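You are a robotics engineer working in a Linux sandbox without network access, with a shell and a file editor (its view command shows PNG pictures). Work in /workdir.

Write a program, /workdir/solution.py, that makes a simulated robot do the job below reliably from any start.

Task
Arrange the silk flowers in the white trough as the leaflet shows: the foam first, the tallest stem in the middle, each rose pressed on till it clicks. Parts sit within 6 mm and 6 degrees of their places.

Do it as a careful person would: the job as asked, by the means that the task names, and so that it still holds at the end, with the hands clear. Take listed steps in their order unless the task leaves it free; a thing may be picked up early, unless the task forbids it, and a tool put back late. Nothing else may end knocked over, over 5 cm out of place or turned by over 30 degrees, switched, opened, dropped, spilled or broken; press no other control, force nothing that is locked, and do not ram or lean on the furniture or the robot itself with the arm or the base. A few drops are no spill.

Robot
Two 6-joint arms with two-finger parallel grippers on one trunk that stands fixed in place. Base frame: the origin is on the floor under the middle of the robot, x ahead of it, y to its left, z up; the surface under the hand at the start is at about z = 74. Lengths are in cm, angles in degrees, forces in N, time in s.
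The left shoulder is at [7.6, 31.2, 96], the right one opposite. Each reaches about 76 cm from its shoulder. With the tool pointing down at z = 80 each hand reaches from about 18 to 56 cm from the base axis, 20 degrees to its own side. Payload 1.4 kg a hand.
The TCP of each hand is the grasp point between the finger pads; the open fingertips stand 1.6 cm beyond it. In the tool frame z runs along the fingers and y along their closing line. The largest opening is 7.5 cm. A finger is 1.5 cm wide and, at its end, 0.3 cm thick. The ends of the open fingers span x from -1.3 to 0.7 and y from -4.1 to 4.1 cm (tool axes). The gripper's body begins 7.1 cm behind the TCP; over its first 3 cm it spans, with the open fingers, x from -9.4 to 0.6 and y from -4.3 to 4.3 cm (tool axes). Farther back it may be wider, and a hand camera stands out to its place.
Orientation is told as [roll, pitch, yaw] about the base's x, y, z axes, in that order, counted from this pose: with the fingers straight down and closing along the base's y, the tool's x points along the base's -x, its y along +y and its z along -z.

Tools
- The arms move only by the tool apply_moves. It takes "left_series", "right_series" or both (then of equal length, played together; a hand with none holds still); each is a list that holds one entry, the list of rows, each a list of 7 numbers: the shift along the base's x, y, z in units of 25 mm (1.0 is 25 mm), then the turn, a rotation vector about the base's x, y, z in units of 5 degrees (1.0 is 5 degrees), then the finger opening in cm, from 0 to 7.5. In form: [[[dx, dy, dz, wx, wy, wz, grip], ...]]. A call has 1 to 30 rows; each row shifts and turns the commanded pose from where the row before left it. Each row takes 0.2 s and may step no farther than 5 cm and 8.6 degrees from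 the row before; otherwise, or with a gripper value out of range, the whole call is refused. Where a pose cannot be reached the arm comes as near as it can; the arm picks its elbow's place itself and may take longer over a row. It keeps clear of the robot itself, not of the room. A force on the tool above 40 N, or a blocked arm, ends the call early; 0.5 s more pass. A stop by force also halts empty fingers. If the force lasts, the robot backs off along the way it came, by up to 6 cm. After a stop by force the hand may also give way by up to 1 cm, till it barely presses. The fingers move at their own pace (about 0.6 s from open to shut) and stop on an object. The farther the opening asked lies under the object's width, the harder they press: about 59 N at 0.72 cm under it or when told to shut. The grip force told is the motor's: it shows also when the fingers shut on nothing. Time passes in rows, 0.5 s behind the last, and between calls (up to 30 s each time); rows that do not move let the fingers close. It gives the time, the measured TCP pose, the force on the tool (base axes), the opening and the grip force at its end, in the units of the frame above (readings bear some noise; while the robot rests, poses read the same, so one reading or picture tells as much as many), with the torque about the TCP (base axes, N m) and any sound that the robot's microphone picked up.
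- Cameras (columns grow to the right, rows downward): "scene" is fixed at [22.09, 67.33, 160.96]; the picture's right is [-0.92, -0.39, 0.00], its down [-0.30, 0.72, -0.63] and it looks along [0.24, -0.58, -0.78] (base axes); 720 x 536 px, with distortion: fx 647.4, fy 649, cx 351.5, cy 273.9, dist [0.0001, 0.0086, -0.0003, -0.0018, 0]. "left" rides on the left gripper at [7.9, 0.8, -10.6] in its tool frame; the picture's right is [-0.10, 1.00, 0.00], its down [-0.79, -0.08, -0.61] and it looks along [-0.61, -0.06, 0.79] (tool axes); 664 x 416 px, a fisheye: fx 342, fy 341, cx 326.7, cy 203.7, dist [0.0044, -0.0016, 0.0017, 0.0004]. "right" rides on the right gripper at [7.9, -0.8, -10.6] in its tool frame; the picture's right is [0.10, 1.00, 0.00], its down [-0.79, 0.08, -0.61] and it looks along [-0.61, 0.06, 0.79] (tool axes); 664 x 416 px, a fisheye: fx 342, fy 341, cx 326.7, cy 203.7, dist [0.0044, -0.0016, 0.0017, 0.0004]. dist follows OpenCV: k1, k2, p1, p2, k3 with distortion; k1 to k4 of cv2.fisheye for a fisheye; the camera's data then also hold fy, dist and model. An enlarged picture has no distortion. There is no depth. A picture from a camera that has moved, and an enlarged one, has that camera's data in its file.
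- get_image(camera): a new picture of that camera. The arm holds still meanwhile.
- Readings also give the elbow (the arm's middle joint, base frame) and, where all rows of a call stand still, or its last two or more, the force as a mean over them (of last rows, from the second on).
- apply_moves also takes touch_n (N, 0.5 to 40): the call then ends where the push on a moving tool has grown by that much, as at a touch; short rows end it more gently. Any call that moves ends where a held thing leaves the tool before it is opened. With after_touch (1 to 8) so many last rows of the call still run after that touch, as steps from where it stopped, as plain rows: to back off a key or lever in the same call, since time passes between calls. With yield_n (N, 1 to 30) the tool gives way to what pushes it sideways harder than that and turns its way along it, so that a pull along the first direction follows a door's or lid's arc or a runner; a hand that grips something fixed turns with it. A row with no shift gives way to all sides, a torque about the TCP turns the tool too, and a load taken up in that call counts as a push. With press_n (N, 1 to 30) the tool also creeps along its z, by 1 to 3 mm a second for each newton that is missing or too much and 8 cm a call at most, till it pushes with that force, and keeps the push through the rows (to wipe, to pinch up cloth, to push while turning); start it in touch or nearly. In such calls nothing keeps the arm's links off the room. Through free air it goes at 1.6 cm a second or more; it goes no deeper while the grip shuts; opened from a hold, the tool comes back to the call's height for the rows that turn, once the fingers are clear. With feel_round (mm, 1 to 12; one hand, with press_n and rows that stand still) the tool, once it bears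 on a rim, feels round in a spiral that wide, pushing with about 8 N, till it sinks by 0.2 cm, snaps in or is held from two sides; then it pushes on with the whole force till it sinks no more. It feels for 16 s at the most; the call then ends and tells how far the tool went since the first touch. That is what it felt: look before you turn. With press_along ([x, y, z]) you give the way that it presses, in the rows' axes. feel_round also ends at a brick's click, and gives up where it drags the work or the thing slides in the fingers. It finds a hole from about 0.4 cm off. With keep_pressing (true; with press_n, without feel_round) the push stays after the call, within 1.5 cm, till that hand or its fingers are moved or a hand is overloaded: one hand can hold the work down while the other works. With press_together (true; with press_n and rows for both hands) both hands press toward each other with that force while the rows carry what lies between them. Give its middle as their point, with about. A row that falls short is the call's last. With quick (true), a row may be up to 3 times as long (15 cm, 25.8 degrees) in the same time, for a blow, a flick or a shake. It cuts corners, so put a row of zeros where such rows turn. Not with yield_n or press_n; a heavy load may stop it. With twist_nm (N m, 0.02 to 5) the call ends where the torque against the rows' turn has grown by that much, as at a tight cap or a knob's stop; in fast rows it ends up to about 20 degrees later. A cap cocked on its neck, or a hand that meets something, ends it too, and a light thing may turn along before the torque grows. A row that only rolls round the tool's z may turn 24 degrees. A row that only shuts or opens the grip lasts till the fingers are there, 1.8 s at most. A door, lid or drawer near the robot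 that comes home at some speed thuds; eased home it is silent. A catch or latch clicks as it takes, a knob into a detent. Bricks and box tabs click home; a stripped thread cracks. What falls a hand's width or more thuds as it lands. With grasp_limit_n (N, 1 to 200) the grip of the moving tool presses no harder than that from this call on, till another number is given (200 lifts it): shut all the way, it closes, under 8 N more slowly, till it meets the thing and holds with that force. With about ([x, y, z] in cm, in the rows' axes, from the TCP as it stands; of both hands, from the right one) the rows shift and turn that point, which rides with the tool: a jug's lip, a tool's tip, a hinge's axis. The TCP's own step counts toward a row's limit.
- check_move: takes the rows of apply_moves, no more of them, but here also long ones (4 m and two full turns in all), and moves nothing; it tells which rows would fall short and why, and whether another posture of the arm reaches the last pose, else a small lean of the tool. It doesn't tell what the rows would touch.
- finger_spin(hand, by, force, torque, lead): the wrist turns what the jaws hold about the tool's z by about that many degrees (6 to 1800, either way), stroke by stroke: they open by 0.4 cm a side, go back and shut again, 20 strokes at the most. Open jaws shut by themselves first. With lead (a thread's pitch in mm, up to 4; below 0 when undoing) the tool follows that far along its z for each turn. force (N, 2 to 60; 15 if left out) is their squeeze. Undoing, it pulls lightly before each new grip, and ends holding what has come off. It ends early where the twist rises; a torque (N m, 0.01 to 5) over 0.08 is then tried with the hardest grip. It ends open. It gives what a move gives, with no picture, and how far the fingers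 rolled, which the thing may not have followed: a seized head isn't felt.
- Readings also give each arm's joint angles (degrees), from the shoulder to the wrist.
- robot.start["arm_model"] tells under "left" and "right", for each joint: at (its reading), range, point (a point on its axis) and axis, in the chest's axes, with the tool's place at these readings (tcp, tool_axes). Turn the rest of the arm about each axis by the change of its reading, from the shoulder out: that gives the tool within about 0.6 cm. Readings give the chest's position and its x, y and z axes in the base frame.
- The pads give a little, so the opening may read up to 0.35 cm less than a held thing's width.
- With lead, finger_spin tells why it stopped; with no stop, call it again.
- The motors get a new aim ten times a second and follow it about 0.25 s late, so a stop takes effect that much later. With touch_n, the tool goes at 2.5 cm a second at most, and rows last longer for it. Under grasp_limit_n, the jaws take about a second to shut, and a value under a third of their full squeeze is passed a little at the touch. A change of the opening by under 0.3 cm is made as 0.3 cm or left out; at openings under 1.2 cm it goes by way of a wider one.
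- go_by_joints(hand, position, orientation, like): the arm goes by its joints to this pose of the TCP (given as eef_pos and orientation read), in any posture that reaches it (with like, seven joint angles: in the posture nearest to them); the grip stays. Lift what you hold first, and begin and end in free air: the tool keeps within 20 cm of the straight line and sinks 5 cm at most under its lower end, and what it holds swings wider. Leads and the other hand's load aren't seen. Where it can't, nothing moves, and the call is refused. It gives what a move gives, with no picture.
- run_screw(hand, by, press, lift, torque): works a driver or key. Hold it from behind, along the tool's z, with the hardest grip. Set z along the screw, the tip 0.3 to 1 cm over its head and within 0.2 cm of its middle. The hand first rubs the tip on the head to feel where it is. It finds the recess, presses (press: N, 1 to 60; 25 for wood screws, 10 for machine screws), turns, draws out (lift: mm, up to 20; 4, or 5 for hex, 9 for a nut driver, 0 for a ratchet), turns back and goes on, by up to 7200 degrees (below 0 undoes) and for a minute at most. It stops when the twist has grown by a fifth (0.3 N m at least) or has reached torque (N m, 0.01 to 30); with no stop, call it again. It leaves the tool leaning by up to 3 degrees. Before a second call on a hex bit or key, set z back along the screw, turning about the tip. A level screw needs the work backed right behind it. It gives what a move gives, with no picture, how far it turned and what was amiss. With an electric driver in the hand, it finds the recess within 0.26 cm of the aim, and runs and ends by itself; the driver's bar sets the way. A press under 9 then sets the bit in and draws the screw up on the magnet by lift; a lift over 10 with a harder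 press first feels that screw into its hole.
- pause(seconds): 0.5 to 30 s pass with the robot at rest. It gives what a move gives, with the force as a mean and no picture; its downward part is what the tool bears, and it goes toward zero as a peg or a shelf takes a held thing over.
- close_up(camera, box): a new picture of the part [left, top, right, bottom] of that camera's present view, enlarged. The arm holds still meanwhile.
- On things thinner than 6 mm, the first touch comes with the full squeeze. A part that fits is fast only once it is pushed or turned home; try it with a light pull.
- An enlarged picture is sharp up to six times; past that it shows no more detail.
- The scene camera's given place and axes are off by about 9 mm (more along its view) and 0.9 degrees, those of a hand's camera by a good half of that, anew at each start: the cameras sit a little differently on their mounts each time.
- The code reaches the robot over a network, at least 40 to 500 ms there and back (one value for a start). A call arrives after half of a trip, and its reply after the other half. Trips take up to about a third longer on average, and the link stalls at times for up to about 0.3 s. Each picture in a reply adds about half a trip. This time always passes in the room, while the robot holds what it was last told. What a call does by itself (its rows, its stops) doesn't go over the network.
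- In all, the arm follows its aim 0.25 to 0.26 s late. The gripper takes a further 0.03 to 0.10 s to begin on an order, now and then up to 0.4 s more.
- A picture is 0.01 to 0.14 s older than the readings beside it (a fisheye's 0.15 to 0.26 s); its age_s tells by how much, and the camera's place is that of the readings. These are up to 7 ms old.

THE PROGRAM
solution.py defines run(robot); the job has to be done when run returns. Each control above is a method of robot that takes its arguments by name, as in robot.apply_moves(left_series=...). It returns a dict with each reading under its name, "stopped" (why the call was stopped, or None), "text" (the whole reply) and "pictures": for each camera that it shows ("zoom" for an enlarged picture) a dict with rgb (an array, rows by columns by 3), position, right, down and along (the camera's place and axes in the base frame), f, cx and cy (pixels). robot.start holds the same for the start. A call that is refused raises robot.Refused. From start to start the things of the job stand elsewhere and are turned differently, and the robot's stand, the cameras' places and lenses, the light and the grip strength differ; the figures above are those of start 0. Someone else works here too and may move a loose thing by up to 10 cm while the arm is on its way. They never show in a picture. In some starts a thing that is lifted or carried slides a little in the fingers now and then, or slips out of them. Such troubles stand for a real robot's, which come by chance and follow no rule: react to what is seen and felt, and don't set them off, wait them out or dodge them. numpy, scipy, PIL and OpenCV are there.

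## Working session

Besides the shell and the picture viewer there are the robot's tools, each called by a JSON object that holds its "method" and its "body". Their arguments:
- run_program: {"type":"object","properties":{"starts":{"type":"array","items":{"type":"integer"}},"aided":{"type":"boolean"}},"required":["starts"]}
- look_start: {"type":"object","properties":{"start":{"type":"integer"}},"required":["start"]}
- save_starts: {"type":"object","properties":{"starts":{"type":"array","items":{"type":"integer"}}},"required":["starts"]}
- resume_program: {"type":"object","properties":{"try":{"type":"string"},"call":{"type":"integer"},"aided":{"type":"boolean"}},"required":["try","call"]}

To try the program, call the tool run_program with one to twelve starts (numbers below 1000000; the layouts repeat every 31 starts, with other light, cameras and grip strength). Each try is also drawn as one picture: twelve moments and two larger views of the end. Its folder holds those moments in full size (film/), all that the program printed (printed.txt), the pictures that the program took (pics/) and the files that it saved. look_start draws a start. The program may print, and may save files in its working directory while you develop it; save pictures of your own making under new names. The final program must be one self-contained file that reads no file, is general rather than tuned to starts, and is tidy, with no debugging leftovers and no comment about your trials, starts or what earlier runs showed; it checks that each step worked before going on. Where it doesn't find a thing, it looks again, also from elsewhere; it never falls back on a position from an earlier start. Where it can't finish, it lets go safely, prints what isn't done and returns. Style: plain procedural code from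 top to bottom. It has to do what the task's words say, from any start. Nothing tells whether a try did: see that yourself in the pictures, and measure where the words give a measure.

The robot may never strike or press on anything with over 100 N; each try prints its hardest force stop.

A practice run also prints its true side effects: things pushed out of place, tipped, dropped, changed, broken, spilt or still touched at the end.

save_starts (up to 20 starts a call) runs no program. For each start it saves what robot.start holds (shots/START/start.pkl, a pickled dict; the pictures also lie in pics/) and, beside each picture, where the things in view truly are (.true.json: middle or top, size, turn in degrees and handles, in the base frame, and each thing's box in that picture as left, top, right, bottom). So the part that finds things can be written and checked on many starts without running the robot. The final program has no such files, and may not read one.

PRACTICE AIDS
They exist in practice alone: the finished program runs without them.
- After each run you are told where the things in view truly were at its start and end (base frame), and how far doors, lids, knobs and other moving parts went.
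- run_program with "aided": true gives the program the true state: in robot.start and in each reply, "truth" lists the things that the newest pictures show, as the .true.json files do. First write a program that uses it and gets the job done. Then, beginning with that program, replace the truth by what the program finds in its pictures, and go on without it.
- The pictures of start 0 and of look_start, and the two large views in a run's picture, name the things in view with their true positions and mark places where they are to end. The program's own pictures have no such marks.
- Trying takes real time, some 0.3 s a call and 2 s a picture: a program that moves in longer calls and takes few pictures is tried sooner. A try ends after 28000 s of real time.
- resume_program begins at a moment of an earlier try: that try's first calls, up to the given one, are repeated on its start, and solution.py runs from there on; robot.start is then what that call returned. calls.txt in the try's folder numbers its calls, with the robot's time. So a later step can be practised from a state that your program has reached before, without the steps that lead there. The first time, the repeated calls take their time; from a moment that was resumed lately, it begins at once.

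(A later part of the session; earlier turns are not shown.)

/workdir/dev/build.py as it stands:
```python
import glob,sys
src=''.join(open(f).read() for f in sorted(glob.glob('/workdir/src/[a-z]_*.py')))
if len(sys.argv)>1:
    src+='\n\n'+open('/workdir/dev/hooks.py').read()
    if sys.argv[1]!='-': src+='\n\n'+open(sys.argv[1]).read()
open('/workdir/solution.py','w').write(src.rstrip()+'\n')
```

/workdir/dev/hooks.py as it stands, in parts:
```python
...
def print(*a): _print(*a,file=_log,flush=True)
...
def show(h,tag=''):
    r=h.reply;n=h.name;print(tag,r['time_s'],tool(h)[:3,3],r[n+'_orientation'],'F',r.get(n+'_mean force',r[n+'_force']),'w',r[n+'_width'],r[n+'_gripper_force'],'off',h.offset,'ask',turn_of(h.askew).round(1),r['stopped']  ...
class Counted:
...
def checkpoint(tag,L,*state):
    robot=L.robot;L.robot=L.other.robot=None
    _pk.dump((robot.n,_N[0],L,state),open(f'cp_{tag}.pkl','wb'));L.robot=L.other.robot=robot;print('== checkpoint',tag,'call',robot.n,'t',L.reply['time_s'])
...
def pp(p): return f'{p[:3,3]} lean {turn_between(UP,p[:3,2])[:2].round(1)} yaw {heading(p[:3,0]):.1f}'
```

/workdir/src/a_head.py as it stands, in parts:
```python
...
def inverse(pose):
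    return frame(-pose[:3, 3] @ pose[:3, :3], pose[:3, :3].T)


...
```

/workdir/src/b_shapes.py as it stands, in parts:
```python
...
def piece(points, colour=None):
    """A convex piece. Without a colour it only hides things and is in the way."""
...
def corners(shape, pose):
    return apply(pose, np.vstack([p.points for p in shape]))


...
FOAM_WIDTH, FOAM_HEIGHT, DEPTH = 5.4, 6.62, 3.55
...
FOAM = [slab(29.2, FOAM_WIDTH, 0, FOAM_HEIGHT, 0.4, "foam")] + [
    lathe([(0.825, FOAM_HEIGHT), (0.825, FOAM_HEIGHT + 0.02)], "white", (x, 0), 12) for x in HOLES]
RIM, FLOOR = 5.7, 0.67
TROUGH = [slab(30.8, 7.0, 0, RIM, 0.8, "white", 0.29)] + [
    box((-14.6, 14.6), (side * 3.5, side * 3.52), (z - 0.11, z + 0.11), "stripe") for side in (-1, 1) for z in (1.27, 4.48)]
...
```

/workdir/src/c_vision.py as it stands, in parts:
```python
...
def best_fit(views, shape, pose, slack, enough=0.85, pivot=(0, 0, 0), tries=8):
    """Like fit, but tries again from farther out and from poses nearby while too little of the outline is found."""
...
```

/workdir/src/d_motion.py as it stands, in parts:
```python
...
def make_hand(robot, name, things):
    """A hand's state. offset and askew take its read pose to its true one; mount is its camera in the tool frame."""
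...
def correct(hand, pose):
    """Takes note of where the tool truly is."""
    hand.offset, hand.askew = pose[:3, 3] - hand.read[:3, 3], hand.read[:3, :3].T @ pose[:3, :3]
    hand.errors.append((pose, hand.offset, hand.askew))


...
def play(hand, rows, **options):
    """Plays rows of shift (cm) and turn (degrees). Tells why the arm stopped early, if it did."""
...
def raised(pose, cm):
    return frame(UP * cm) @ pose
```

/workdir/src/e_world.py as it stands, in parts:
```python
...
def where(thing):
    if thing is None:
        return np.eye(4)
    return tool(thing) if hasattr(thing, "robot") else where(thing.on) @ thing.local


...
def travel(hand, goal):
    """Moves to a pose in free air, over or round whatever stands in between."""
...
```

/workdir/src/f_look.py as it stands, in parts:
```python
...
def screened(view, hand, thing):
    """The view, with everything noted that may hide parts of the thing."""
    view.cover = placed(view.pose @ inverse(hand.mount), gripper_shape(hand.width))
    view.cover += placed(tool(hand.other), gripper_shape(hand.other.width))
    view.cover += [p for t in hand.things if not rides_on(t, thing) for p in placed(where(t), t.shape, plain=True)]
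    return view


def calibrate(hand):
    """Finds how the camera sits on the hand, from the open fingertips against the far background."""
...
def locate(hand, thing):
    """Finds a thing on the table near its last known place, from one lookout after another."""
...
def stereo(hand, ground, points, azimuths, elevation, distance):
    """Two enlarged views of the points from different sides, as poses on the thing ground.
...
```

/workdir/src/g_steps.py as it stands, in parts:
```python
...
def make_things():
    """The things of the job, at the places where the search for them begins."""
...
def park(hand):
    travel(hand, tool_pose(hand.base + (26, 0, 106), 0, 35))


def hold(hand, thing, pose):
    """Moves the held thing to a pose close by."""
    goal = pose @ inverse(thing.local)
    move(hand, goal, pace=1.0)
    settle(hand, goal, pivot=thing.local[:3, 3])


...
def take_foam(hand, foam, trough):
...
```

View /workdir/tmp/a.png

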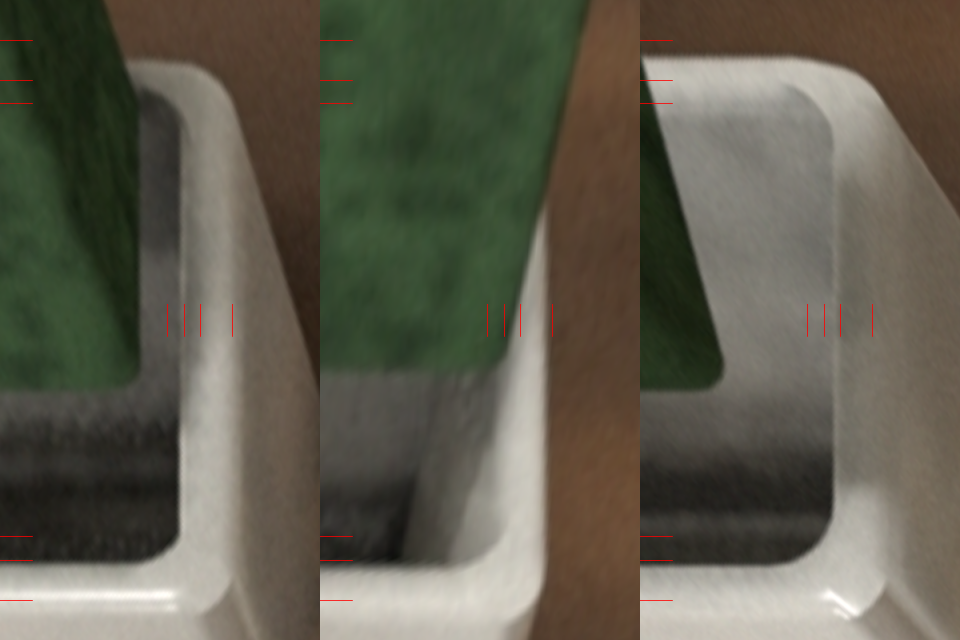

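```bash
cd /workdir; cat > dev/x3.py <<'E'
def run(robot):
    robot=Counted(robot)
    trough,foam,stem_stand,rose_stand,stems,roses=S=make_things()
    things=[trough,foam,stem_stand,rose_stand,*stems,*roses]
    L,R=make_hand(robot,'left',things),make_hand(robot,'right',things);L.other=R;R.other=L
    for h in (L,R): calibrate(h)
    for h,t in ((L,stem_stand),(R,rose_stand),(R,trough)):
        locate(h,t);print(t.name,pp(t.local))
    park(R)
    take_foam(L,foam,trough)
    hand,eye=L,R
    squashed = [piece(p.points * (1, hand.width / FOAM_WIDTH, 1), p.colour) for p in FOAM]
    travel(hand, raised(trough.local, RIM + 1.5) @ inverse(foam.local))
    def meas():
        points = np.r_[corners(TROUGH[:1], trough.local), corners(FOAM[:1], where(foam))][::7]
        views = [screened(view, eye, foam) for view in stereo(eye, trough, points, (15, 45), 35, 40)]
        pose, quality = best_fit(views, squashed, where(foam), (1.5, 1.5, 1.5, 4, 6, 4), 0.8)
        print('believed',pp(inverse(trough.local)@where(foam)),'\nmeasured',pp(inverse(trough.local)@pose));return pose
    for k in range(3):
        correct(hand, meas() @ inverse(foam.local))
        hold(hand, foam, raised(trough.local, RIM + 0.7));show(L)
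    checkpoint('aligned',L,S)
    for k in range(5):
        play(L,[(0,0,-.25,0,0,0)]*2,touch_n=8);show(L);meas()
E
python3 dev/build.py dev/x3.py
```

```text
(no output)
```

{"method": "run_program", "body": {"starts": [10]}}

```text
start 10: the program ran to its end; ended at 101 s after 71 calls; force stops 0; side effects: sf foam is still touched; picture: runs/016_start10/film.png
truly, at the start (base frame, cm): white trough middle [49.7, 4.1, 76.9], turned -90.0 degrees; foam block middle [36.7, 4.1, 77.3], turned -90.0 degrees; short stem middle [51.0, 40.5, 80.7], turned -94.0 degrees; medium stem middle [56.0, 43.9, 82.5], turned -94.0 degrees; tall stem middle [55.4, 28.8, 84.3], turned -94.0 degrees; medium stem middle [55.9, 36.3, 82.5], turned -94.0 degrees; short stem middle [50.5, 33.0, 80.7], turned -94.0 degrees; leaf sprig middle [46.4, 44.7, 81.8], turned -94.0 degrees; leaf sprig middle [45.4, 29.7, 81.8], turned -94.0 degrees; blue silk rose middle [45.4, -29.3, 77.4], turned -118.0 degrees; white silk rose middle [50.4, -35.9, 77.4], turned -118.0 degrees; pink silk rose middle [48.6, -23.1, 77.4], turned -118.0 degrees; white silk rose middle [56.9, -23.6, 77.4], turned -118.0 degrees; blue silk rose middle [53.6, -29.7, 77.4], turned -118.0 degrees; flower head stand middle [50.1, -27.9, 75.1], turned -118.0 degrees; stem stand middle [51.2, 36.7, 76.1], turned -94.0 degrees
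truly, at the end (base frame, cm): white trough middle [49.7, 4.1, 76.9], turned -90.0 degrees; foam block middle [49.7, 4.1, 82.0], turned -90.0 degrees; short stem middle [51.0, 40.5, 80.7], turned -94.0 degrees; medium stem middle [56.0, 43.9, 82.5], turned -94.0 degrees; tall stem middle [55.4, 28.8, 84.3], turned -94.0 degrees; medium stem middle [55.9, 36.3, 82.5], turned -94.0 degrees; short stem middle [50.5, 33.0, 80.7], turned -94.0 degrees; leaf sprig middle [46.4, 44.7, 81.8], turned -94.0 degrees; leaf sprig middle [45.4, 29.7, 81.8], turned -94.0 degrees; blue silk rose middle [45.4, -29.3, 77.4], turned -118.0 degrees; white silk rose middle [50.4, -35.9, 77.4], turned -118.0 degrees; pink silk rose middle [48.6, -23.1, 77.4], turned -118.0 degrees; white silk rose middle [56.9, -23.6, 77.4], turned -118.0 degrees; blue silk rose middle [53.6, -29.7, 77.4], turned -118.0 degrees; leaflet middle [76.1, 4.1, 87.3], turned -90.0 degrees; flower head stand middle [50.1, -27.9, 75.1], turned -118.0 degrees
```

```bash
cd /workdir; tail -n +14 $(ls -d runs/* | tail -1)/log.txt | grep -v " fit " | cut -c1-130
```

```text
believed [-0.02  0.04  7.67] lean [ 0.8 -0.1] yaw 1.0 
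measured [-0.84 -0.35  7.47] lean [1.1 0. ] yaw 2.3
 55.1 [49.64  5.07 87.67] [-1.6, -24.8, -89.5] F [2.1, -0.4, -0.9] w 3.66 10.9 off [-0.49  0.77  0.07] ask [-2.4 -0.8 -0.4]  
believed [0.19 0.2  6.75] lean [ 0.5 -0.2] yaw -0.3 
measured [-0.03  0.33  6.67] lean [ 0.4 -0. ] yaw 0.1
 65.4 [49.48  5.25 87.34] [-2.0, -24.7, -89.4] F [5.1, -1.9, -0.7] w 3.66 10.8 off [-0.34  0.97 -0.01] ask [-2.4 -0.6 -0.8]  
believed [-0.02 -0.08  6.39] lean [-0.1  0.1] yaw -0.1 
measured [-0.02 -0.05  6.4 ] lean [-0.2  0.1] yaw -0.1
 71.5 [49.51  5.26 87.31] [-2.0, -24.7, -89.4] F [0.5, -0.2, -1.7] w 3.66 11.1 off [-0.3   0.97 -0.  ] ask [-2.2 -0.6 -0.8]  
== checkpoint aligned call 46 t 71.5
 72.6 [49.49  5.23 87.  ] [-2.0, -24.7, -89.5] F [3.0, -1.1, 0.2] w 3.66 10.7 off [-0.3   0.97 -0.  ] ask [-2.2 -0.6 -0.8]  
believed [ 0.02 -0.12  6.04] lean [-0.3  0.1] yaw -0.1 
measured [-0.02 -0.1   6.04] lean [0.2 0.1] yaw -0.1
 78.8 [49.49  5.28 86.56] [-2.0, -24.7, -89.4] F [0.8, -0.2, -0.1] w 3.66 10.8 off [-0.3   0.97 -0.  ] ask [-2.2 -0.6 -0.8]  
believed [ 0.01 -0.1   5.64] lean [-0.2  0.1] yaw -0.1 
measured [-0.   -0.11  5.63] lean [-0.2  0. ] yaw -0.1
 84.6 [49.45  5.26 86.1 ] [-1.9, -24.8, -89.5] F [2.0, -1.5, -0.7] w 3.66 10.5 off [-0.3   0.97 -0.  ] ask [-2.2 -0.6 -0.8]  
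believed [ 0.02 -0.15  5.17] lean [-0.2  0.1] yaw -0.1 
measured [ 0.   -0.14  5.17] lean [-0.  -0.1] yaw -0.2
 90.4 [49.63  5.32 85.83] [-1.7, -24.9, -89.5] F [-2.8, 1.0, 0.1] w 3.66 10.7 off [-0.3   0.97 -0.  ] ask [-2.2 -0.6 -0.8]  
believed [0.08 0.04 4.96] lean [ 0.1 -0.1] yaw -0.1 
measured [0.1  0.03 4.98] lean [ 0.4 -0.2] yaw -0.2
 96.2 [49.5   5.22 85.37] [-1.8, -24.8, -89.5] F [-2.2, 1.1, -1.3] w 3.66 10.5 off [-0.3   0.97 -0.  ] ask [-2.2 -0.6 -0.8]  
believed [ 0.06 -0.05  4.48] lean [-0. -0.] yaw -0.0 
measured [ 0.04 -0.07  4.51] lean [ 0.1 -0.1] yaw -0.1
```

```bash
cd /workdir; ls; ls src dev runs; wc -l src/*.py dev/*.py; cat src/a_head.py src/b_shapes.py
```

```text
dev
pics
runs
shots
solution.py
src
start0
tmp
dev:
__pycache__
base.py
build.py
hooks.py
kin.py
models.py
sv.py
vis.py
x1.py
x2.py
x3.py

runs:
002_start1
004_start5
005_start0
006_start0
007_start10
008_start5
009_start7
009_start9
010_start10
011_start10
012_start10
013_start10
014_start10
015_start10
016_start10

src:
a_head.py
b_shapes.py
c_vision.py
d_motion.py
e_world.py
f_look.py
g_steps.py
   70 src/a_head.py
  102 src/b_shapes.py
  234 src/c_vision.py
  133 src/d_motion.py
   87 src/e_world.py
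  152 src/f_look.py
  202 src/g_steps.py
   69 dev/base.py
    6 dev/build.py
   35 dev/hooks.py
   35 dev/kin.py
   44 dev/models.py
   41 dev/sv.py
   24 dev/vis.py
   34 dev/x1.py
   18 dev/x2.py
   24 dev/x3.py
 1310 total
"""Arrange the silk flowers in the trough as the leaflet shows. Lengths are in cm."""
from types import SimpleNamespace

import cv2
import numpy as np
from scipy.spatial import ConvexHull
from scipy.spatial.transform import Rotation

UP = np.array([0.0, 0.0, 1.0])
TABLE = 74.0
RANDOM = np.random.default_rng(0)


# ---------------------------------------------------------------- poses (4 x 4 matrices)

def unit(v):
    return v / (np.linalg.norm(v, axis=-1, keepdims=True) + 1e-12)


def frame(position=(0, 0, 0), rotation=np.eye(3)):
    pose = np.eye(4)
    pose[:3, :3], pose[:3, 3] = rotation, position
    return pose


def turn(degrees):
    """The rotation matrix of a rotation vector."""
    return Rotation.from_rotvec(np.asarray(degrees, float), degrees=True).as_matrix()


def turn_of(rotation):
    return Rotation.from_matrix(rotation[:3, :3]).as_rotvec(degrees=True)


def turn_about(point, degrees):
    rotation = turn(degrees)
    return frame(point - rotation @ point, rotation)


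def turn_between(a, b):
    """The shortest rotation vector that takes direction a to direction b."""
    axis = np.cross(a, b)
    return unit(axis) * np.degrees(np.arctan2(np.linalg.norm(axis), a @ b))


def inverse(pose):
    return frame(-pose[:3, 3] @ pose[:3, :3], pose[:3, :3].T)


def apply(pose, points):
    return np.asarray(points, float) @ pose[:3, :3].T + pose[:3, 3]


def on_table(x, y, yaw):
    return frame((x, y, TABLE), turn((0, 0, yaw)))


def heading(v):
    return np.degrees(np.arctan2(v[1], v[0]))


def towards(azimuth):
    return np.array([np.cos(np.radians(azimuth)), np.sin(np.radians(azimuth)), 0.0])


def tool_pose(position, azimuth, tilt):
    """The tool with its fingers swung up by tilt from straight down, towards azimuth."""
    return frame(position, turn((0, 0, azimuth)) @ turn((0, -tilt, 0)) @ np.diag([-1.0, 1.0, -1.0]))


# ---------------------------------------------------------------- shapes (lists of convex pieces)

def piece(points, colour=None):
    """A convex piece. Without a colour it only hides things and is in the way."""
    points = np.asarray(points, float)
    hull = ConvexHull(points)
    edges = np.array([(*np.delete(corners, k), face, other)
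                      for face, (corners, others) in enumerate(zip(hull.simplices, hull.neighbors))
                      for k, other in enumerate(others) if face < other])
    return SimpleNamespace(points=points, planes=hull.equations, edges=edges, colour=colour)


def placed(pose, shape, plain=False):
    """The shape moved to a pose; plain drops its colours."""
    moved = []
    for p in shape:
        normals = p.planes[:, :3] @ pose[:3, :3].T
        planes = np.c_[normals, p.planes[:, 3] - normals @ pose[:3, 3]]
        moved.append(SimpleNamespace(points=apply(pose, p.points), planes=planes, edges=p.edges,
                                     colour=None if plain else p.colour))
    return moved


def corners(shape, pose):
    return apply(pose, np.vstack([p.points for p in shape]))


def lathe(profile, colour=None, at=(0, 0), sides=20):
    """A round piece from (radius, height) pairs."""
    angles = np.arange(sides) * 2 * np.pi / sides
    return piece([(at[0] + r * np.cos(a), at[1] + r * np.sin(a), z) for r, z in profile for a in angles], colour)


def slab(length, width, low, high, corner, colour=None, bevel=0.0):
    """An upright box with rounded corners and bevelled rims."""
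    arc = np.radians([0, 30, 60, 90])
    levels = [(bevel, low), (0, low + bevel), (0, high - bevel), (bevel, high)]
    return piece([(sx * (length / 2 - corner + (corner - inset) * np.cos(a)),
                   sy * (width / 2 - corner + (corner - inset) * np.sin(a)), z)
                  for inset, z in levels for sx in (-1, 1) for sy in (-1, 1) for a in arc], colour)


def box(xs, ys, zs, colour=None):
    return piece([(x, y, z) for x in xs for y in ys for z in zs], colour)


def stem_shape(length):
    """A stem from its foot up: shaft, knob and pin."""
    return [lathe([(0.2, 0), (0.29, 0.2), (0.29, length - 2.8)], "stem"),
            lathe([(0.29, length - 2.9), (0.63, length - 2.1), (0.63, length - 0.9)], "green"),
            lathe([(0.25, length - 0.9), (0.25, length)], sides=6)]


def rose_shape(colour):
    """A rose from its foot up: socket, sepals and bloom."""
    return [lathe([(0.6, 0), (0.665, 0.08), (0.665, 1.2)], "green"),
            lathe([(0.7, 0.95), (1.7, 1.2), (1.7, 1.8)], sides=10),
            lathe([(1.0, 1.7), (1.9, 2.9), (1.8, 3.3), (0.6, 4.0)], colour, sides=10)]


def gripper_shape(opening):
    """The hand in its tool frame, a little larger than it is."""
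    shape = [box((-9.4, 0.9), (-5, 5), (-10, -6.5)), box((-8, -0.5), (-3.5, 3.5), (-26, -10)),
             box((-1, 9.3), (-2.2, 2.2), (-13, -9.3))]
    root = [(0.7, -1, 0.9), (-3, -1, 0.7)]
    for side in (-1, 1):
        for corners in (root + [(0.7, 1.75, 0.35), (-0.6, 1.75, 0.35)],
                        root + [(0.7, -7, 3.6), (-9.4, -7, 3.6), (-9.4, -5.3, 2)]):
            shape.append(piece([(x, side * (opening / 2 + y), z) for x, z, thick in corners for y in (-0.05, thick)]))
    return shape


def fingertips_shape(opening):
    """The exact ends of the fingers in the tool frame; a plain block hides their cut."""
    corners = [(0.6, 1.6, 0.27), (-0.47, 1.6, 0.27), (0.6, -0.9, 0.72), (-2.67, -0.9, 0.45)]
    shape = []
    for side in (-1, 1):
        shape.append(piece([(x, side * (opening / 2 + y), z) for x, z, thick in corners for y in (0, thick)], "dark"))
        shape.append(box((-6, 0.9), (side * (opening / 2 - 1), side * (opening / 2 + 2)), (-4, -0.7)))
    return shape


FOAM_WIDTH, FOAM_HEIGHT, DEPTH = 5.4, 6.62, 3.55
HOLES = (-13.2, -9.2, -4.6, 0.0, 4.6, 9.2, 13.2)
FOAM = [slab(29.2, FOAM_WIDTH, 0, FOAM_HEIGHT, 0.4, "foam")] + [
    lathe([(0.825, FOAM_HEIGHT), (0.825, FOAM_HEIGHT + 0.02)], "white", (x, 0), 12) for x in HOLES]

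RIM, FLOOR = 5.7, 0.67
TROUGH = [slab(30.8, 7.0, 0, RIM, 0.8, "white", 0.29)] + [
    box((-14.6, 14.6), (side * 3.5, side * 3.52), (z - 0.11, z + 0.11), "stripe") for side in (-1, 1) for z in (1.27, 4.48)]

SPRIG = [lathe([(0.2, 0), (0.29, 0.2), (0.29, 6.5)], "stem"),
         lathe([(0.6, 5.8), (2.0, 7.0), (1.9, 10.5), (0.8, 13.0)], sides=8)]

SEAT = 1.3
TUBES = ((7.5, 4.5), (0, 4.5), (-7.5, 4.5), (3.75, -0.5), (-3.75, -0.5), (7.5, -5.5), (-7.5, -5.5))
STEM_STAND = [slab(20, 15.6, 0, 1.2, 0.2, "wood", 0.13)] + [lathe([(1.05, 1.2), (1.05, 4.15)], "wood", at) for at in TUBES]

CUPS = ((-3.5, -3.5), (3.5, -3.5), (-7, 4), (0, 4), (7, 4))
ROSE_STAND = [slab(20, 14, 0, 1.2, 0.2, "wood", 0.13)] + [lathe([(1.28, 1.2), (1.28, 2.1)], "wood", at) for at in CUPS]
```

```bash
cd /workdir; cat src/c_vision.py src/d_motion.py
```

```text
# ---------------------------------------------------------------- pictures

def project(view, points):
    """Pixel places of points; points behind the camera land far outside the picture."""
    x, y, z = np.moveaxis((points - view.pose[:3, 3]) @ view.pose[:3, :3], -1, 0)
    k = view.dist
    if view.model == "fisheye":
        r = np.hypot(x, y) + 1e-9
        t = np.arctan2(r, z)
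        t2 = t * t
        scale = t * (1 + t2 * (k[0] + t2 * (k[1] + t2 * (k[2] + t2 * k[3])))) / r
    else:
        scale = 1 / np.maximum(z, 1e-3)
        if k is not None:
            r2 = np.minimum((x * x + y * y) * scale * scale, 1.0)
            scale = scale * (1 + r2 * (k[0] + r2 * k[1]))
    return np.stack([view.cx + view.f * x * scale, view.cy + view.fy * y * scale], -1)


def in_picture(view, pixels, margin=1):
    height, width = view.rgb.shape[:2]
    return np.all((pixels >= margin) & (pixels <= (width - 1 - margin, height - 1 - margin)), -1)


def sample(image, pixels):
    return cv2.remap(image, pixels.astype(np.float32), None, cv2.INTER_LINEAR, borderMode=cv2.BORDER_REPLICATE)


def likeness(rgb, colour):
    """How well white-balanced pixels match a named colour, from 0 to 1."""
    def above(value, limit, softness):
        return np.clip(0.5 + (value - limit) / (2 * softness), 0, 1)

    logs = np.log(rgb + 4)
    red, yellow, light = logs[..., 0] - logs[..., 1], logs[..., 1] - logs[..., 2], logs[..., 1]
    green = above(-red, 0.13, 0.08)
    if colour == "green":
        return green * above(yellow, 0.05, 0.1)
    if colour == "foam":
        return green * above(yellow, 0.05, 0.1) * above(-yellow, -0.62, 0.1)
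    if colour == "stem":
        return green * above(yellow, 0.56, 0.12)
    if colour == "white":
        return above(-np.abs(red - 0.04), -0.15, 0.07) * above(-np.abs(yellow - 0.03), -0.24, 0.07) * above(light, 3.8, 0.3)
    if colour == "wood":
        return above(red, 0.04, 0.06) * above(yellow - red + 0.07 * (light - 4.4), 0.075, 0.075) * above(yellow, 0.2, 0.08)
    if colour == "stripe":
        return above(cv2.morphologyEx(light, cv2.MORPH_BLACKHAT, np.ones((1, 13))), 0.14, 0.08)
    if colour == "blue":
        return above(-yellow, 0.25, 0.12)
    if colour == "pink":
        return above(red - yellow, 0.5, 0.2)
    return above(-light, -4.1, 0.6)


def first_hit(shape, eye, points):
    """On the line from eye through each point: how far (cm) beyond the point a piece is first met, and its index."""
    distance, sights = np.linalg.norm(points - eye, axis=1), unit(points - eye)
    depth, which = np.full(len(points), np.inf), np.full(len(points), -1)
    for k, p in enumerate(shape):
        middle = p.points.mean(0)
        spread = np.sum((p.points - middle) ** 2, 1).max()
        near = np.flatnonzero(np.sum((middle - eye) ** 2) - (sights @ (middle - eye)) ** 2 < spread)
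        if len(near):
            gap, rate = -(p.planes[:, :3] @ eye + p.planes[:, 3]), sights[near] @ p.planes[:, :3].T
            t = gap / np.where(np.abs(rate) < 1e-12, 1e-12, rate)
            enter = np.where(rate < 0, t, 0).max(1)
            hit = (enter > 0) & (enter < np.minimum(np.where(rate >= 0, t, np.inf).min(1), depth[near]))
            depth[near[hit]], which[near[hit]] = enter[hit], k
    return depth - distance, which


def blocked(shape, eye, points, slack=0.15):
    """Which points lie behind a piece of the shape, seen from eye."""
    return first_hit(shape, eye, points)[0] < -slack


def outline(shape, eye, pitch):
    """Points about pitch radians apart on the coloured pieces' outlines as seen from eye, each with
    its outward direction, its piece's index and its share of a full step."""
    rows = []
    for index, p in enumerate(shape):
        if p.colour is None:
            continue
        front = p.planes[:, :3] @ eye + p.planes[:, 3] > 0
        edges = p.edges[front[p.edges[:, 2]] != front[p.edges[:, 3]]]
        a, b = p.points[edges[:, 0]], p.points[edges[:, 1]]
        normal = np.cross(unit(a - eye), unit(b - eye))
        steps = np.linalg.norm(normal, axis=1) / pitch
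        outward = unit(normal) * np.sign(normal @ (eye - p.points.mean(0)))[:, None]
        counts = np.ceil(steps).astype(int)
        edge = np.repeat(np.arange(len(edges)), counts)
        along = (np.arange(len(edge)) - (np.cumsum(counts) - counts)[edge] + 0.5) / counts[edge]
        rows.append(np.c_[a[edge] + (b - a)[edge] * along[:, None], outward[edge],
                          np.full(len(edge), index), steps[edge] / counts[edge]])
    rows = np.vstack(rows)
    return rows[:, :3], rows[:, 3:6], rows[:, 6].astype(int), rows[:, 7]


def find_edges(view, shape, span):
    """Looks up to span pixels to both sides of a placed shape's outline for the edge of its colour."""
    eye = view.pose[:3, 3]
    points, outward, index, share = outline(shape, eye, 7 / view.f)
    pixel = np.linalg.norm(points - eye, axis=1) / view.f
    colours = np.array([shape[i].colour for i in index])
    scene = shape + view.cover
    kinds = np.array([{"stem": "green", None: "plain"}.get(p.colour, p.colour) for p in scene] + ["none"])
    depth, which = first_hit(scene, eye, points + outward * pixel[:, None] * 2)
    keep = in_picture(view, project(view, points), 4) & (kinds[which] != kinds[index])
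    keep &= depth > np.where(kinds[which] == "plain", 0.3, -0.6)
    keep[keep] = ~blocked(scene, eye, points[keep] + outward[keep] * 0.001)
    points, outward, index, share, pixel, colours = (a[keep] for a in (points, outward, index, share, pixel, colours))
    shift, clear = np.zeros(len(points)), np.zeros(len(points))
    if len(points):
        width = int(np.clip(span // 3, 3, 6))
        offsets = np.arange(-span - width, span + width + 1.0)
        across = points[:, None] + outward[:, None] * (pixel[:, None] * offsets)[..., None]
        along = np.cross(outward, unit(points - eye))[:, None] * pixel[:, None, None]
        rgb = np.mean([sample(view.rgb, project(view, across + k * along)) for k in (-1.5, 0, 1.5)], 0)
        match = np.zeros(rgb.shape[:2])
        for colour in set(colours):
            match[colours == colour] = likeness(rgb[colours == colour], colour)
        sums = np.cumsum(match, 1) / width
        step = 2 * sums[:, width:-width] - sums[:, :-2 * width] - sums[:, 2 * width:]
        best = np.argmax(step * (1 - 0.4 * (offsets[width:-width] / span) ** 2), 1)
        row = np.arange(len(points))
        clear = np.clip((step[row, best] - 0.25) / 0.3, 0, 1)
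        near = np.clip(best[:, None] + width + np.arange(-2, 4), 0, len(offsets) - 1)
        ramp = rgb[row[:, None], near]
        change = np.maximum(np.einsum("nkc,nc->nk", np.diff(ramp, axis=1), ramp[:, -1] - ramp[:, 0]), 0) ** 2 + 1e-9
        shift = offsets[best + width] + 0.5 + change @ np.arange(-2, 3) / change.sum(1)
    return SimpleNamespace(points=points, outward=outward, index=index, share=share, pixel=pixel,
                           shift=shift, clear=clear)


def fit(views, shape, pose, slack, spans=(24, 16, 10, 6, 4, 4), pivot=(0, 0, 0)):
    """Moves a shape until its outline lies on the edges in the views. slack tells how far the pose
    may be off along (cm) and about (degrees) its own axes. Gives the pose and the share of the
    outline that was found in the worst view."""
    stiffness = np.diag(1 / np.r_[slack[:3], np.radians(slack[3:])] ** 2)
    total = np.zeros(6)
    for span in spans:
        found = [find_edges(view, placed(pose, shape), span) for view in views]
        centre, axes = apply(pose, pivot), pose[:3, :3]
        rows = np.vstack([np.c_[e.outward @ axes, np.cross(e.points - centre, e.outward) @ axes] / e.pixel[:, None]
                          for e in found])
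        shift = np.concatenate([e.shift for e in found])
        trust = np.concatenate([e.share * e.clear for e in found])
        move = np.zeros(6)
        for scale in span * np.array([1, 0.6, 0.4, 0.3, 0.2, 0.2]):
            weight = trust / (1 + ((shift - rows @ move) / scale) ** 2) ** 2 / (2 * scale) ** 2
            move = np.linalg.solve(rows.T * weight @ rows + stiffness, rows.T * weight @ shift - stiffness @ total)
        total += move
        pose = frame(axes @ move[:3]) @ turn_about(centre, axes @ np.degrees(move[3:])) @ pose
    return pose, min((e.share * e.clear) @ (np.abs(e.shift) < 2) / max(e.share.sum(), 10) for e in found)


def best_fit(views, shape, pose, slack, enough=0.85, pivot=(0, 0, 0), tries=8):
    """Like fit, but tries again from farther out and from poses nearby while too little of the outline is found."""
    best = fit(views, shape, pose, slack, pivot=pivot)
    if best[1] < enough:
        best = max(best, fit(views, shape, pose, slack, (60, 40, 24, 16, 10, 6, 4, 4), pivot), key=lambda result: result[1])
    for k in range(tries):
        if best[1] >= enough:
            break
        nudge = RANDOM.normal(size=6) * slack * 0.4
        start = (best[0] if k % 2 else pose) @ frame(nudge[:3]) @ turn_about(np.array(pivot, float), nudge[3:])
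        best = max(best, fit(views, shape, start, slack, pivot=pivot), key=lambda result: result[1])
    return best


def probes(shape, eye):
    """Points of a shape that should show a colour (weight above 0) or should not (below 0)."""
    distance = np.linalg.norm(eye)
    rim, outward, index, share = outline(shape, eye, 1.5 / distance)
    middles = np.array([p.points.mean(0) for p in shape])[index]
    colours = np.array([shape[i].colour for i in index])
    chosen = RANDOM.random(len(rim)) < share + 0.1
    rim, outward, index, middles, colours = (a[chosen] for a in (rim, outward, index, middles, colours))
    inner = rim - outward * np.minimum(np.sum((rim - middles) * outward, 1), RANDOM.uniform(0.4, 2, len(rim)))[:, None]
    outer = rim + outward * RANDOM.uniform(0.5, 2, (len(rim), 1))
    groups = []
    for colour in sorted(set(colours) - {"stripe"}):
        mine = colours == colour
        others = [p for p in shape if p.colour != colour]
        inside = inner[mine][~blocked(others, eye, rim[mine] - 0.3 * outward[mine], 0.5)]
        outside = outer[mine][first_hit([p for p in shape if p.colour == colour], eye, outer[mine])[1] < 0]
        groups.append((colour, np.r_[inside, outside], np.r_[np.ones(len(inside)), -np.ones(len(outside))]))
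    return groups


def search(view, shape, guess, reach, swing, lean=3.0):
    """The pose at which an upright shape best matches the colours in the view, within reach (cm) and
    swing (degrees) of the guess; lean is how far (degrees) the camera may be askew."""
    eye = view.pose[:3, 3]
    distance = np.linalg.norm(guess[:3, 3] - eye)
    maps = {p.colour: likeness(view.rgb, p.colour) for p in shape if p.colour}

    def score(poses, groups, blur):
        total = 0
        for colour, points, weights in groups:
            if len(points):
                pixels = project(view, points @ poses[:, :3, :3].transpose(0, 2, 1) + poses[:, None, :3, 3])
                total = total + (sample(blur[colour], pixels) * in_picture(view, pixels)) @ weights
        return total / sum((weights > 0).sum() for _, _, weights in groups)

    def blurred(cm):
        return {colour: cv2.GaussianBlur(m, (0, 0), cm * view.f / distance) for colour, m in maps.items()}

    coarse, fine = blurred(0.7), blurred(0.25)
    grid = np.arange(-reach, reach + 0.1, 1.5)
    shifts = np.array([frame((x, y, 0)) for x in grid for y in grid])
    starts = []
    for yaw in np.arange(-swing, swing + 0.1, 7.5):
        pose = guess @ frame(rotation=turn((0, 0, yaw)))
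        values = score(shifts @ pose, probes(shape, apply(inverse(pose), eye)), coarse)
        starts.append((values.max(), shifts[values.argmax()] @ pose))
    results = []
    for _, pose in sorted(starts, key=lambda s: -s[0])[:3]:
        groups = probes(shape, apply(inverse(pose), eye))
        mean, spread = np.zeros(6), np.diag([0.8, 0.8, 0.4 * lean, lean, lean, 4.0]) ** 2
        for k in range(10):
            tries = RANDOM.multivariate_normal(mean, spread, 300)
            poses = np.tile(pose, (len(tries), 1, 1))
            poses[:, :3, :3] = turn(tries[:, 3:]) @ pose[:3, :3]
            poses[:, :3, 3] += tries[:, :3] * (1, 1, 0) + tries[:, 2:3] * unit(eye - pose[:3, 3])
            values = score(poses, groups, coarse if k < 3 else fine) - 0.004 * np.sum(tries[:, 3:5] ** 2, 1) / lean ** 2
            elite = tries[np.argsort(-values)[:30]]
            mean, spread = elite.mean(0), 0.8 * np.cov(elite.T) + 0.3 * spread
        results.append((values.max(), poses[values.argmax()]))
    value, pose = max(results, key=lambda r: r[0])
    return pose, value


# ---------------------------------------------------------------- the arms

class Trouble(Exception):
    """A step did not work."""


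def read_pose(reading, name):
    rotation = Rotation.from_euler("xyz", reading[name + "_orientation"], degrees=True).as_matrix()
    return frame(reading[name + "_eef_pos"], rotation @ np.diag([-1.0, 1.0, -1.0]))


def camera_pose(picture):
    axes = np.array([picture["right"], picture["down"], picture["along"]]).T
    return frame(picture["position"], Rotation.from_matrix(axes).as_matrix())


def make_hand(robot, name, things):
    """A hand's state. offset and askew take its read pose to its true one; mount is its camera in the tool frame."""
    picture = robot.start["pictures"][name]
    read = read_pose(robot.start, name)
    grey = np.median(picture["rgb"][-20:-4, 230:430].reshape(-1, 3), 0)
    mount = inverse(read) @ camera_pose(picture)
    return SimpleNamespace(robot=robot, name=name, side=1 if name == "left" else -1, reply=robot.start, read=read,
                           base=np.array(robot.start["arm_model"][name]["point"][0]) * (1, 1, 0),
                           grip=7.5, width=robot.start[name + "_width"], offset=np.zeros(3), askew=np.eye(3),
                           told_mount=mount, mount=mount, white=np.float32(grey / grey[1]), lens=picture,
                           errors=[], things=things, other=None)


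def tool(hand):
    return frame(hand.read[:3, 3] + hand.offset, hand.read[:3, :3] @ hand.askew)


def correct(hand, pose):
    """Takes note of where the tool truly is."""
    hand.offset, hand.askew = pose[:3, 3] - hand.read[:3, 3], hand.read[:3, :3].T @ pose[:3, :3]
    hand.errors.append((pose, hand.offset, hand.askew))


def recall(hand, goal):
    """Takes on the errors that the arm last showed in the posture nearest to a pose."""
    def unlike(k):
        pose = hand.errors[k][0]
        return np.linalg.norm(pose[:3, 3] - goal[:3, 3]) + np.linalg.norm(turn_of(goal @ inverse(pose))) / 3 - 0.1 * k

    if hand.errors:
        _, hand.offset, hand.askew = hand.errors[min(range(len(hand.errors)), key=unlike)]


def outward(hand, point):
    """The azimuth from the arm's base to a point."""
    return heading(point - hand.base)


def reach_margin(hand, pose):
    """About how many degrees the nearest joint keeps from its end of travel at a tool pose."""
    wrist = apply(pose, (-4.4, 0, -16.6))
    plane = turn((0, 0, outward(hand, wrist)))
    axes, (radial, _, height) = plane.T @ pose[:3, :3], (wrist - hand.base) @ plane
    yaw, pitch = np.arcsin(np.clip(axes[1, 2], -1, 1)), np.arctan2(-axes[2, 2], axes[0, 2])
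    roll = np.arctan2(-axes[1, 0], axes[1, 1])
    ahead, above = radial - 2 - 7.4 * np.cos(pitch), height - 96 + 7.4 * np.sin(pitch)
    span, upper, fore = np.hypot(ahead, above), 26.4, 25.2
    if span >= upper + fore:
        return 10 * (upper + fore - span) - 25
    bend = np.degrees(np.arccos((span ** 2 - upper ** 2 - fore ** 2) / (2 * upper * fore)))
    shoulder = np.degrees(np.arctan2(ahead, above) - np.arccos((span ** 2 + upper ** 2 - fore ** 2) / (2 * span * upper)))
    elbow = bend + 13.8
    wrist_pitch = np.degrees(pitch) + 90 - shoulder - elbow
    return min(bend - 25, 172 - elbow, shoulder + 85, 86 - abs(wrist_pitch), 80 - np.degrees(abs(yaw)),
               115 - np.degrees(abs(roll)))


def note(hand, reply):
    for h in (hand, hand.other):
        h.reply, h.read, h.width = reply, read_pose(reply, h.name), reply[h.name + "_width"]


def play(hand, rows, **options):
    """Plays rows of shift (cm) and turn (degrees). Tells why the arm stopped early, if it did."""
    rows = [[*map(float, np.r_[row[:3]] / 2.5), *map(float, np.r_[row[3:]] / 5), float(hand.grip)] for row in rows]
    for k in range(0, len(rows), 30):
        note(hand, hand.robot.apply_moves(**{hand.name + "_series": [rows[k:k + 30]]}, **options))
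        if hand.reply["stopped"]:
            return hand.reply["stopped"]
    return None


def rows_between(start, end, pace):
    """Rows that take the tool from one pose to another, pace cm at a time."""
    shift, spin = end[:3, 3] - start[:3, 3], turn_of(end @ inverse(start))
    count = int(max(np.linalg.norm(shift) / pace, np.linalg.norm(spin) / min(2.5 * pace, 8)) + 1)
    return [np.r_[shift, spin] / count] * count


def move(hand, *poses, pace=3.0):
    """Moves through free air by way of the poses."""
    rows, start = [], tool(hand)
    for pose in poses:
        rows += rows_between(start, pose, pace)
        start = pose
    stopped = play(hand, rows + [np.zeros(6)])
    if stopped:
        raise Trouble(f"the {hand.name} hand was stopped on its way ({stopped})")


def settle(hand, pose, within=0.08, pivot=(0, 0, 0)):
    """Works off what the soft joints fall short of a pose, as measured at a point of the tool frame."""
    for _ in range(6):
        now = tool(hand)
        if np.linalg.norm(apply(pose, pivot) - apply(now, pivot)) < within and np.linalg.norm(turn_of(pose @ inverse(now))) < 0.8:
            break
        move(hand, pose, pace=1.0)


def open_to(hand, opening):
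    hand.grip = opening
    play(hand, [np.zeros(6)] * 3)


def shut(hand, force):
    hand.grip = 0
    for _ in range(5):
        before = hand.width
        play(hand, [np.zeros(6)] * 4, grasp_limit_n=force)
        if abs(hand.width - before) < 0.05:
            break


def raised(pose, cm):
    return frame(UP * cm) @ pose
```

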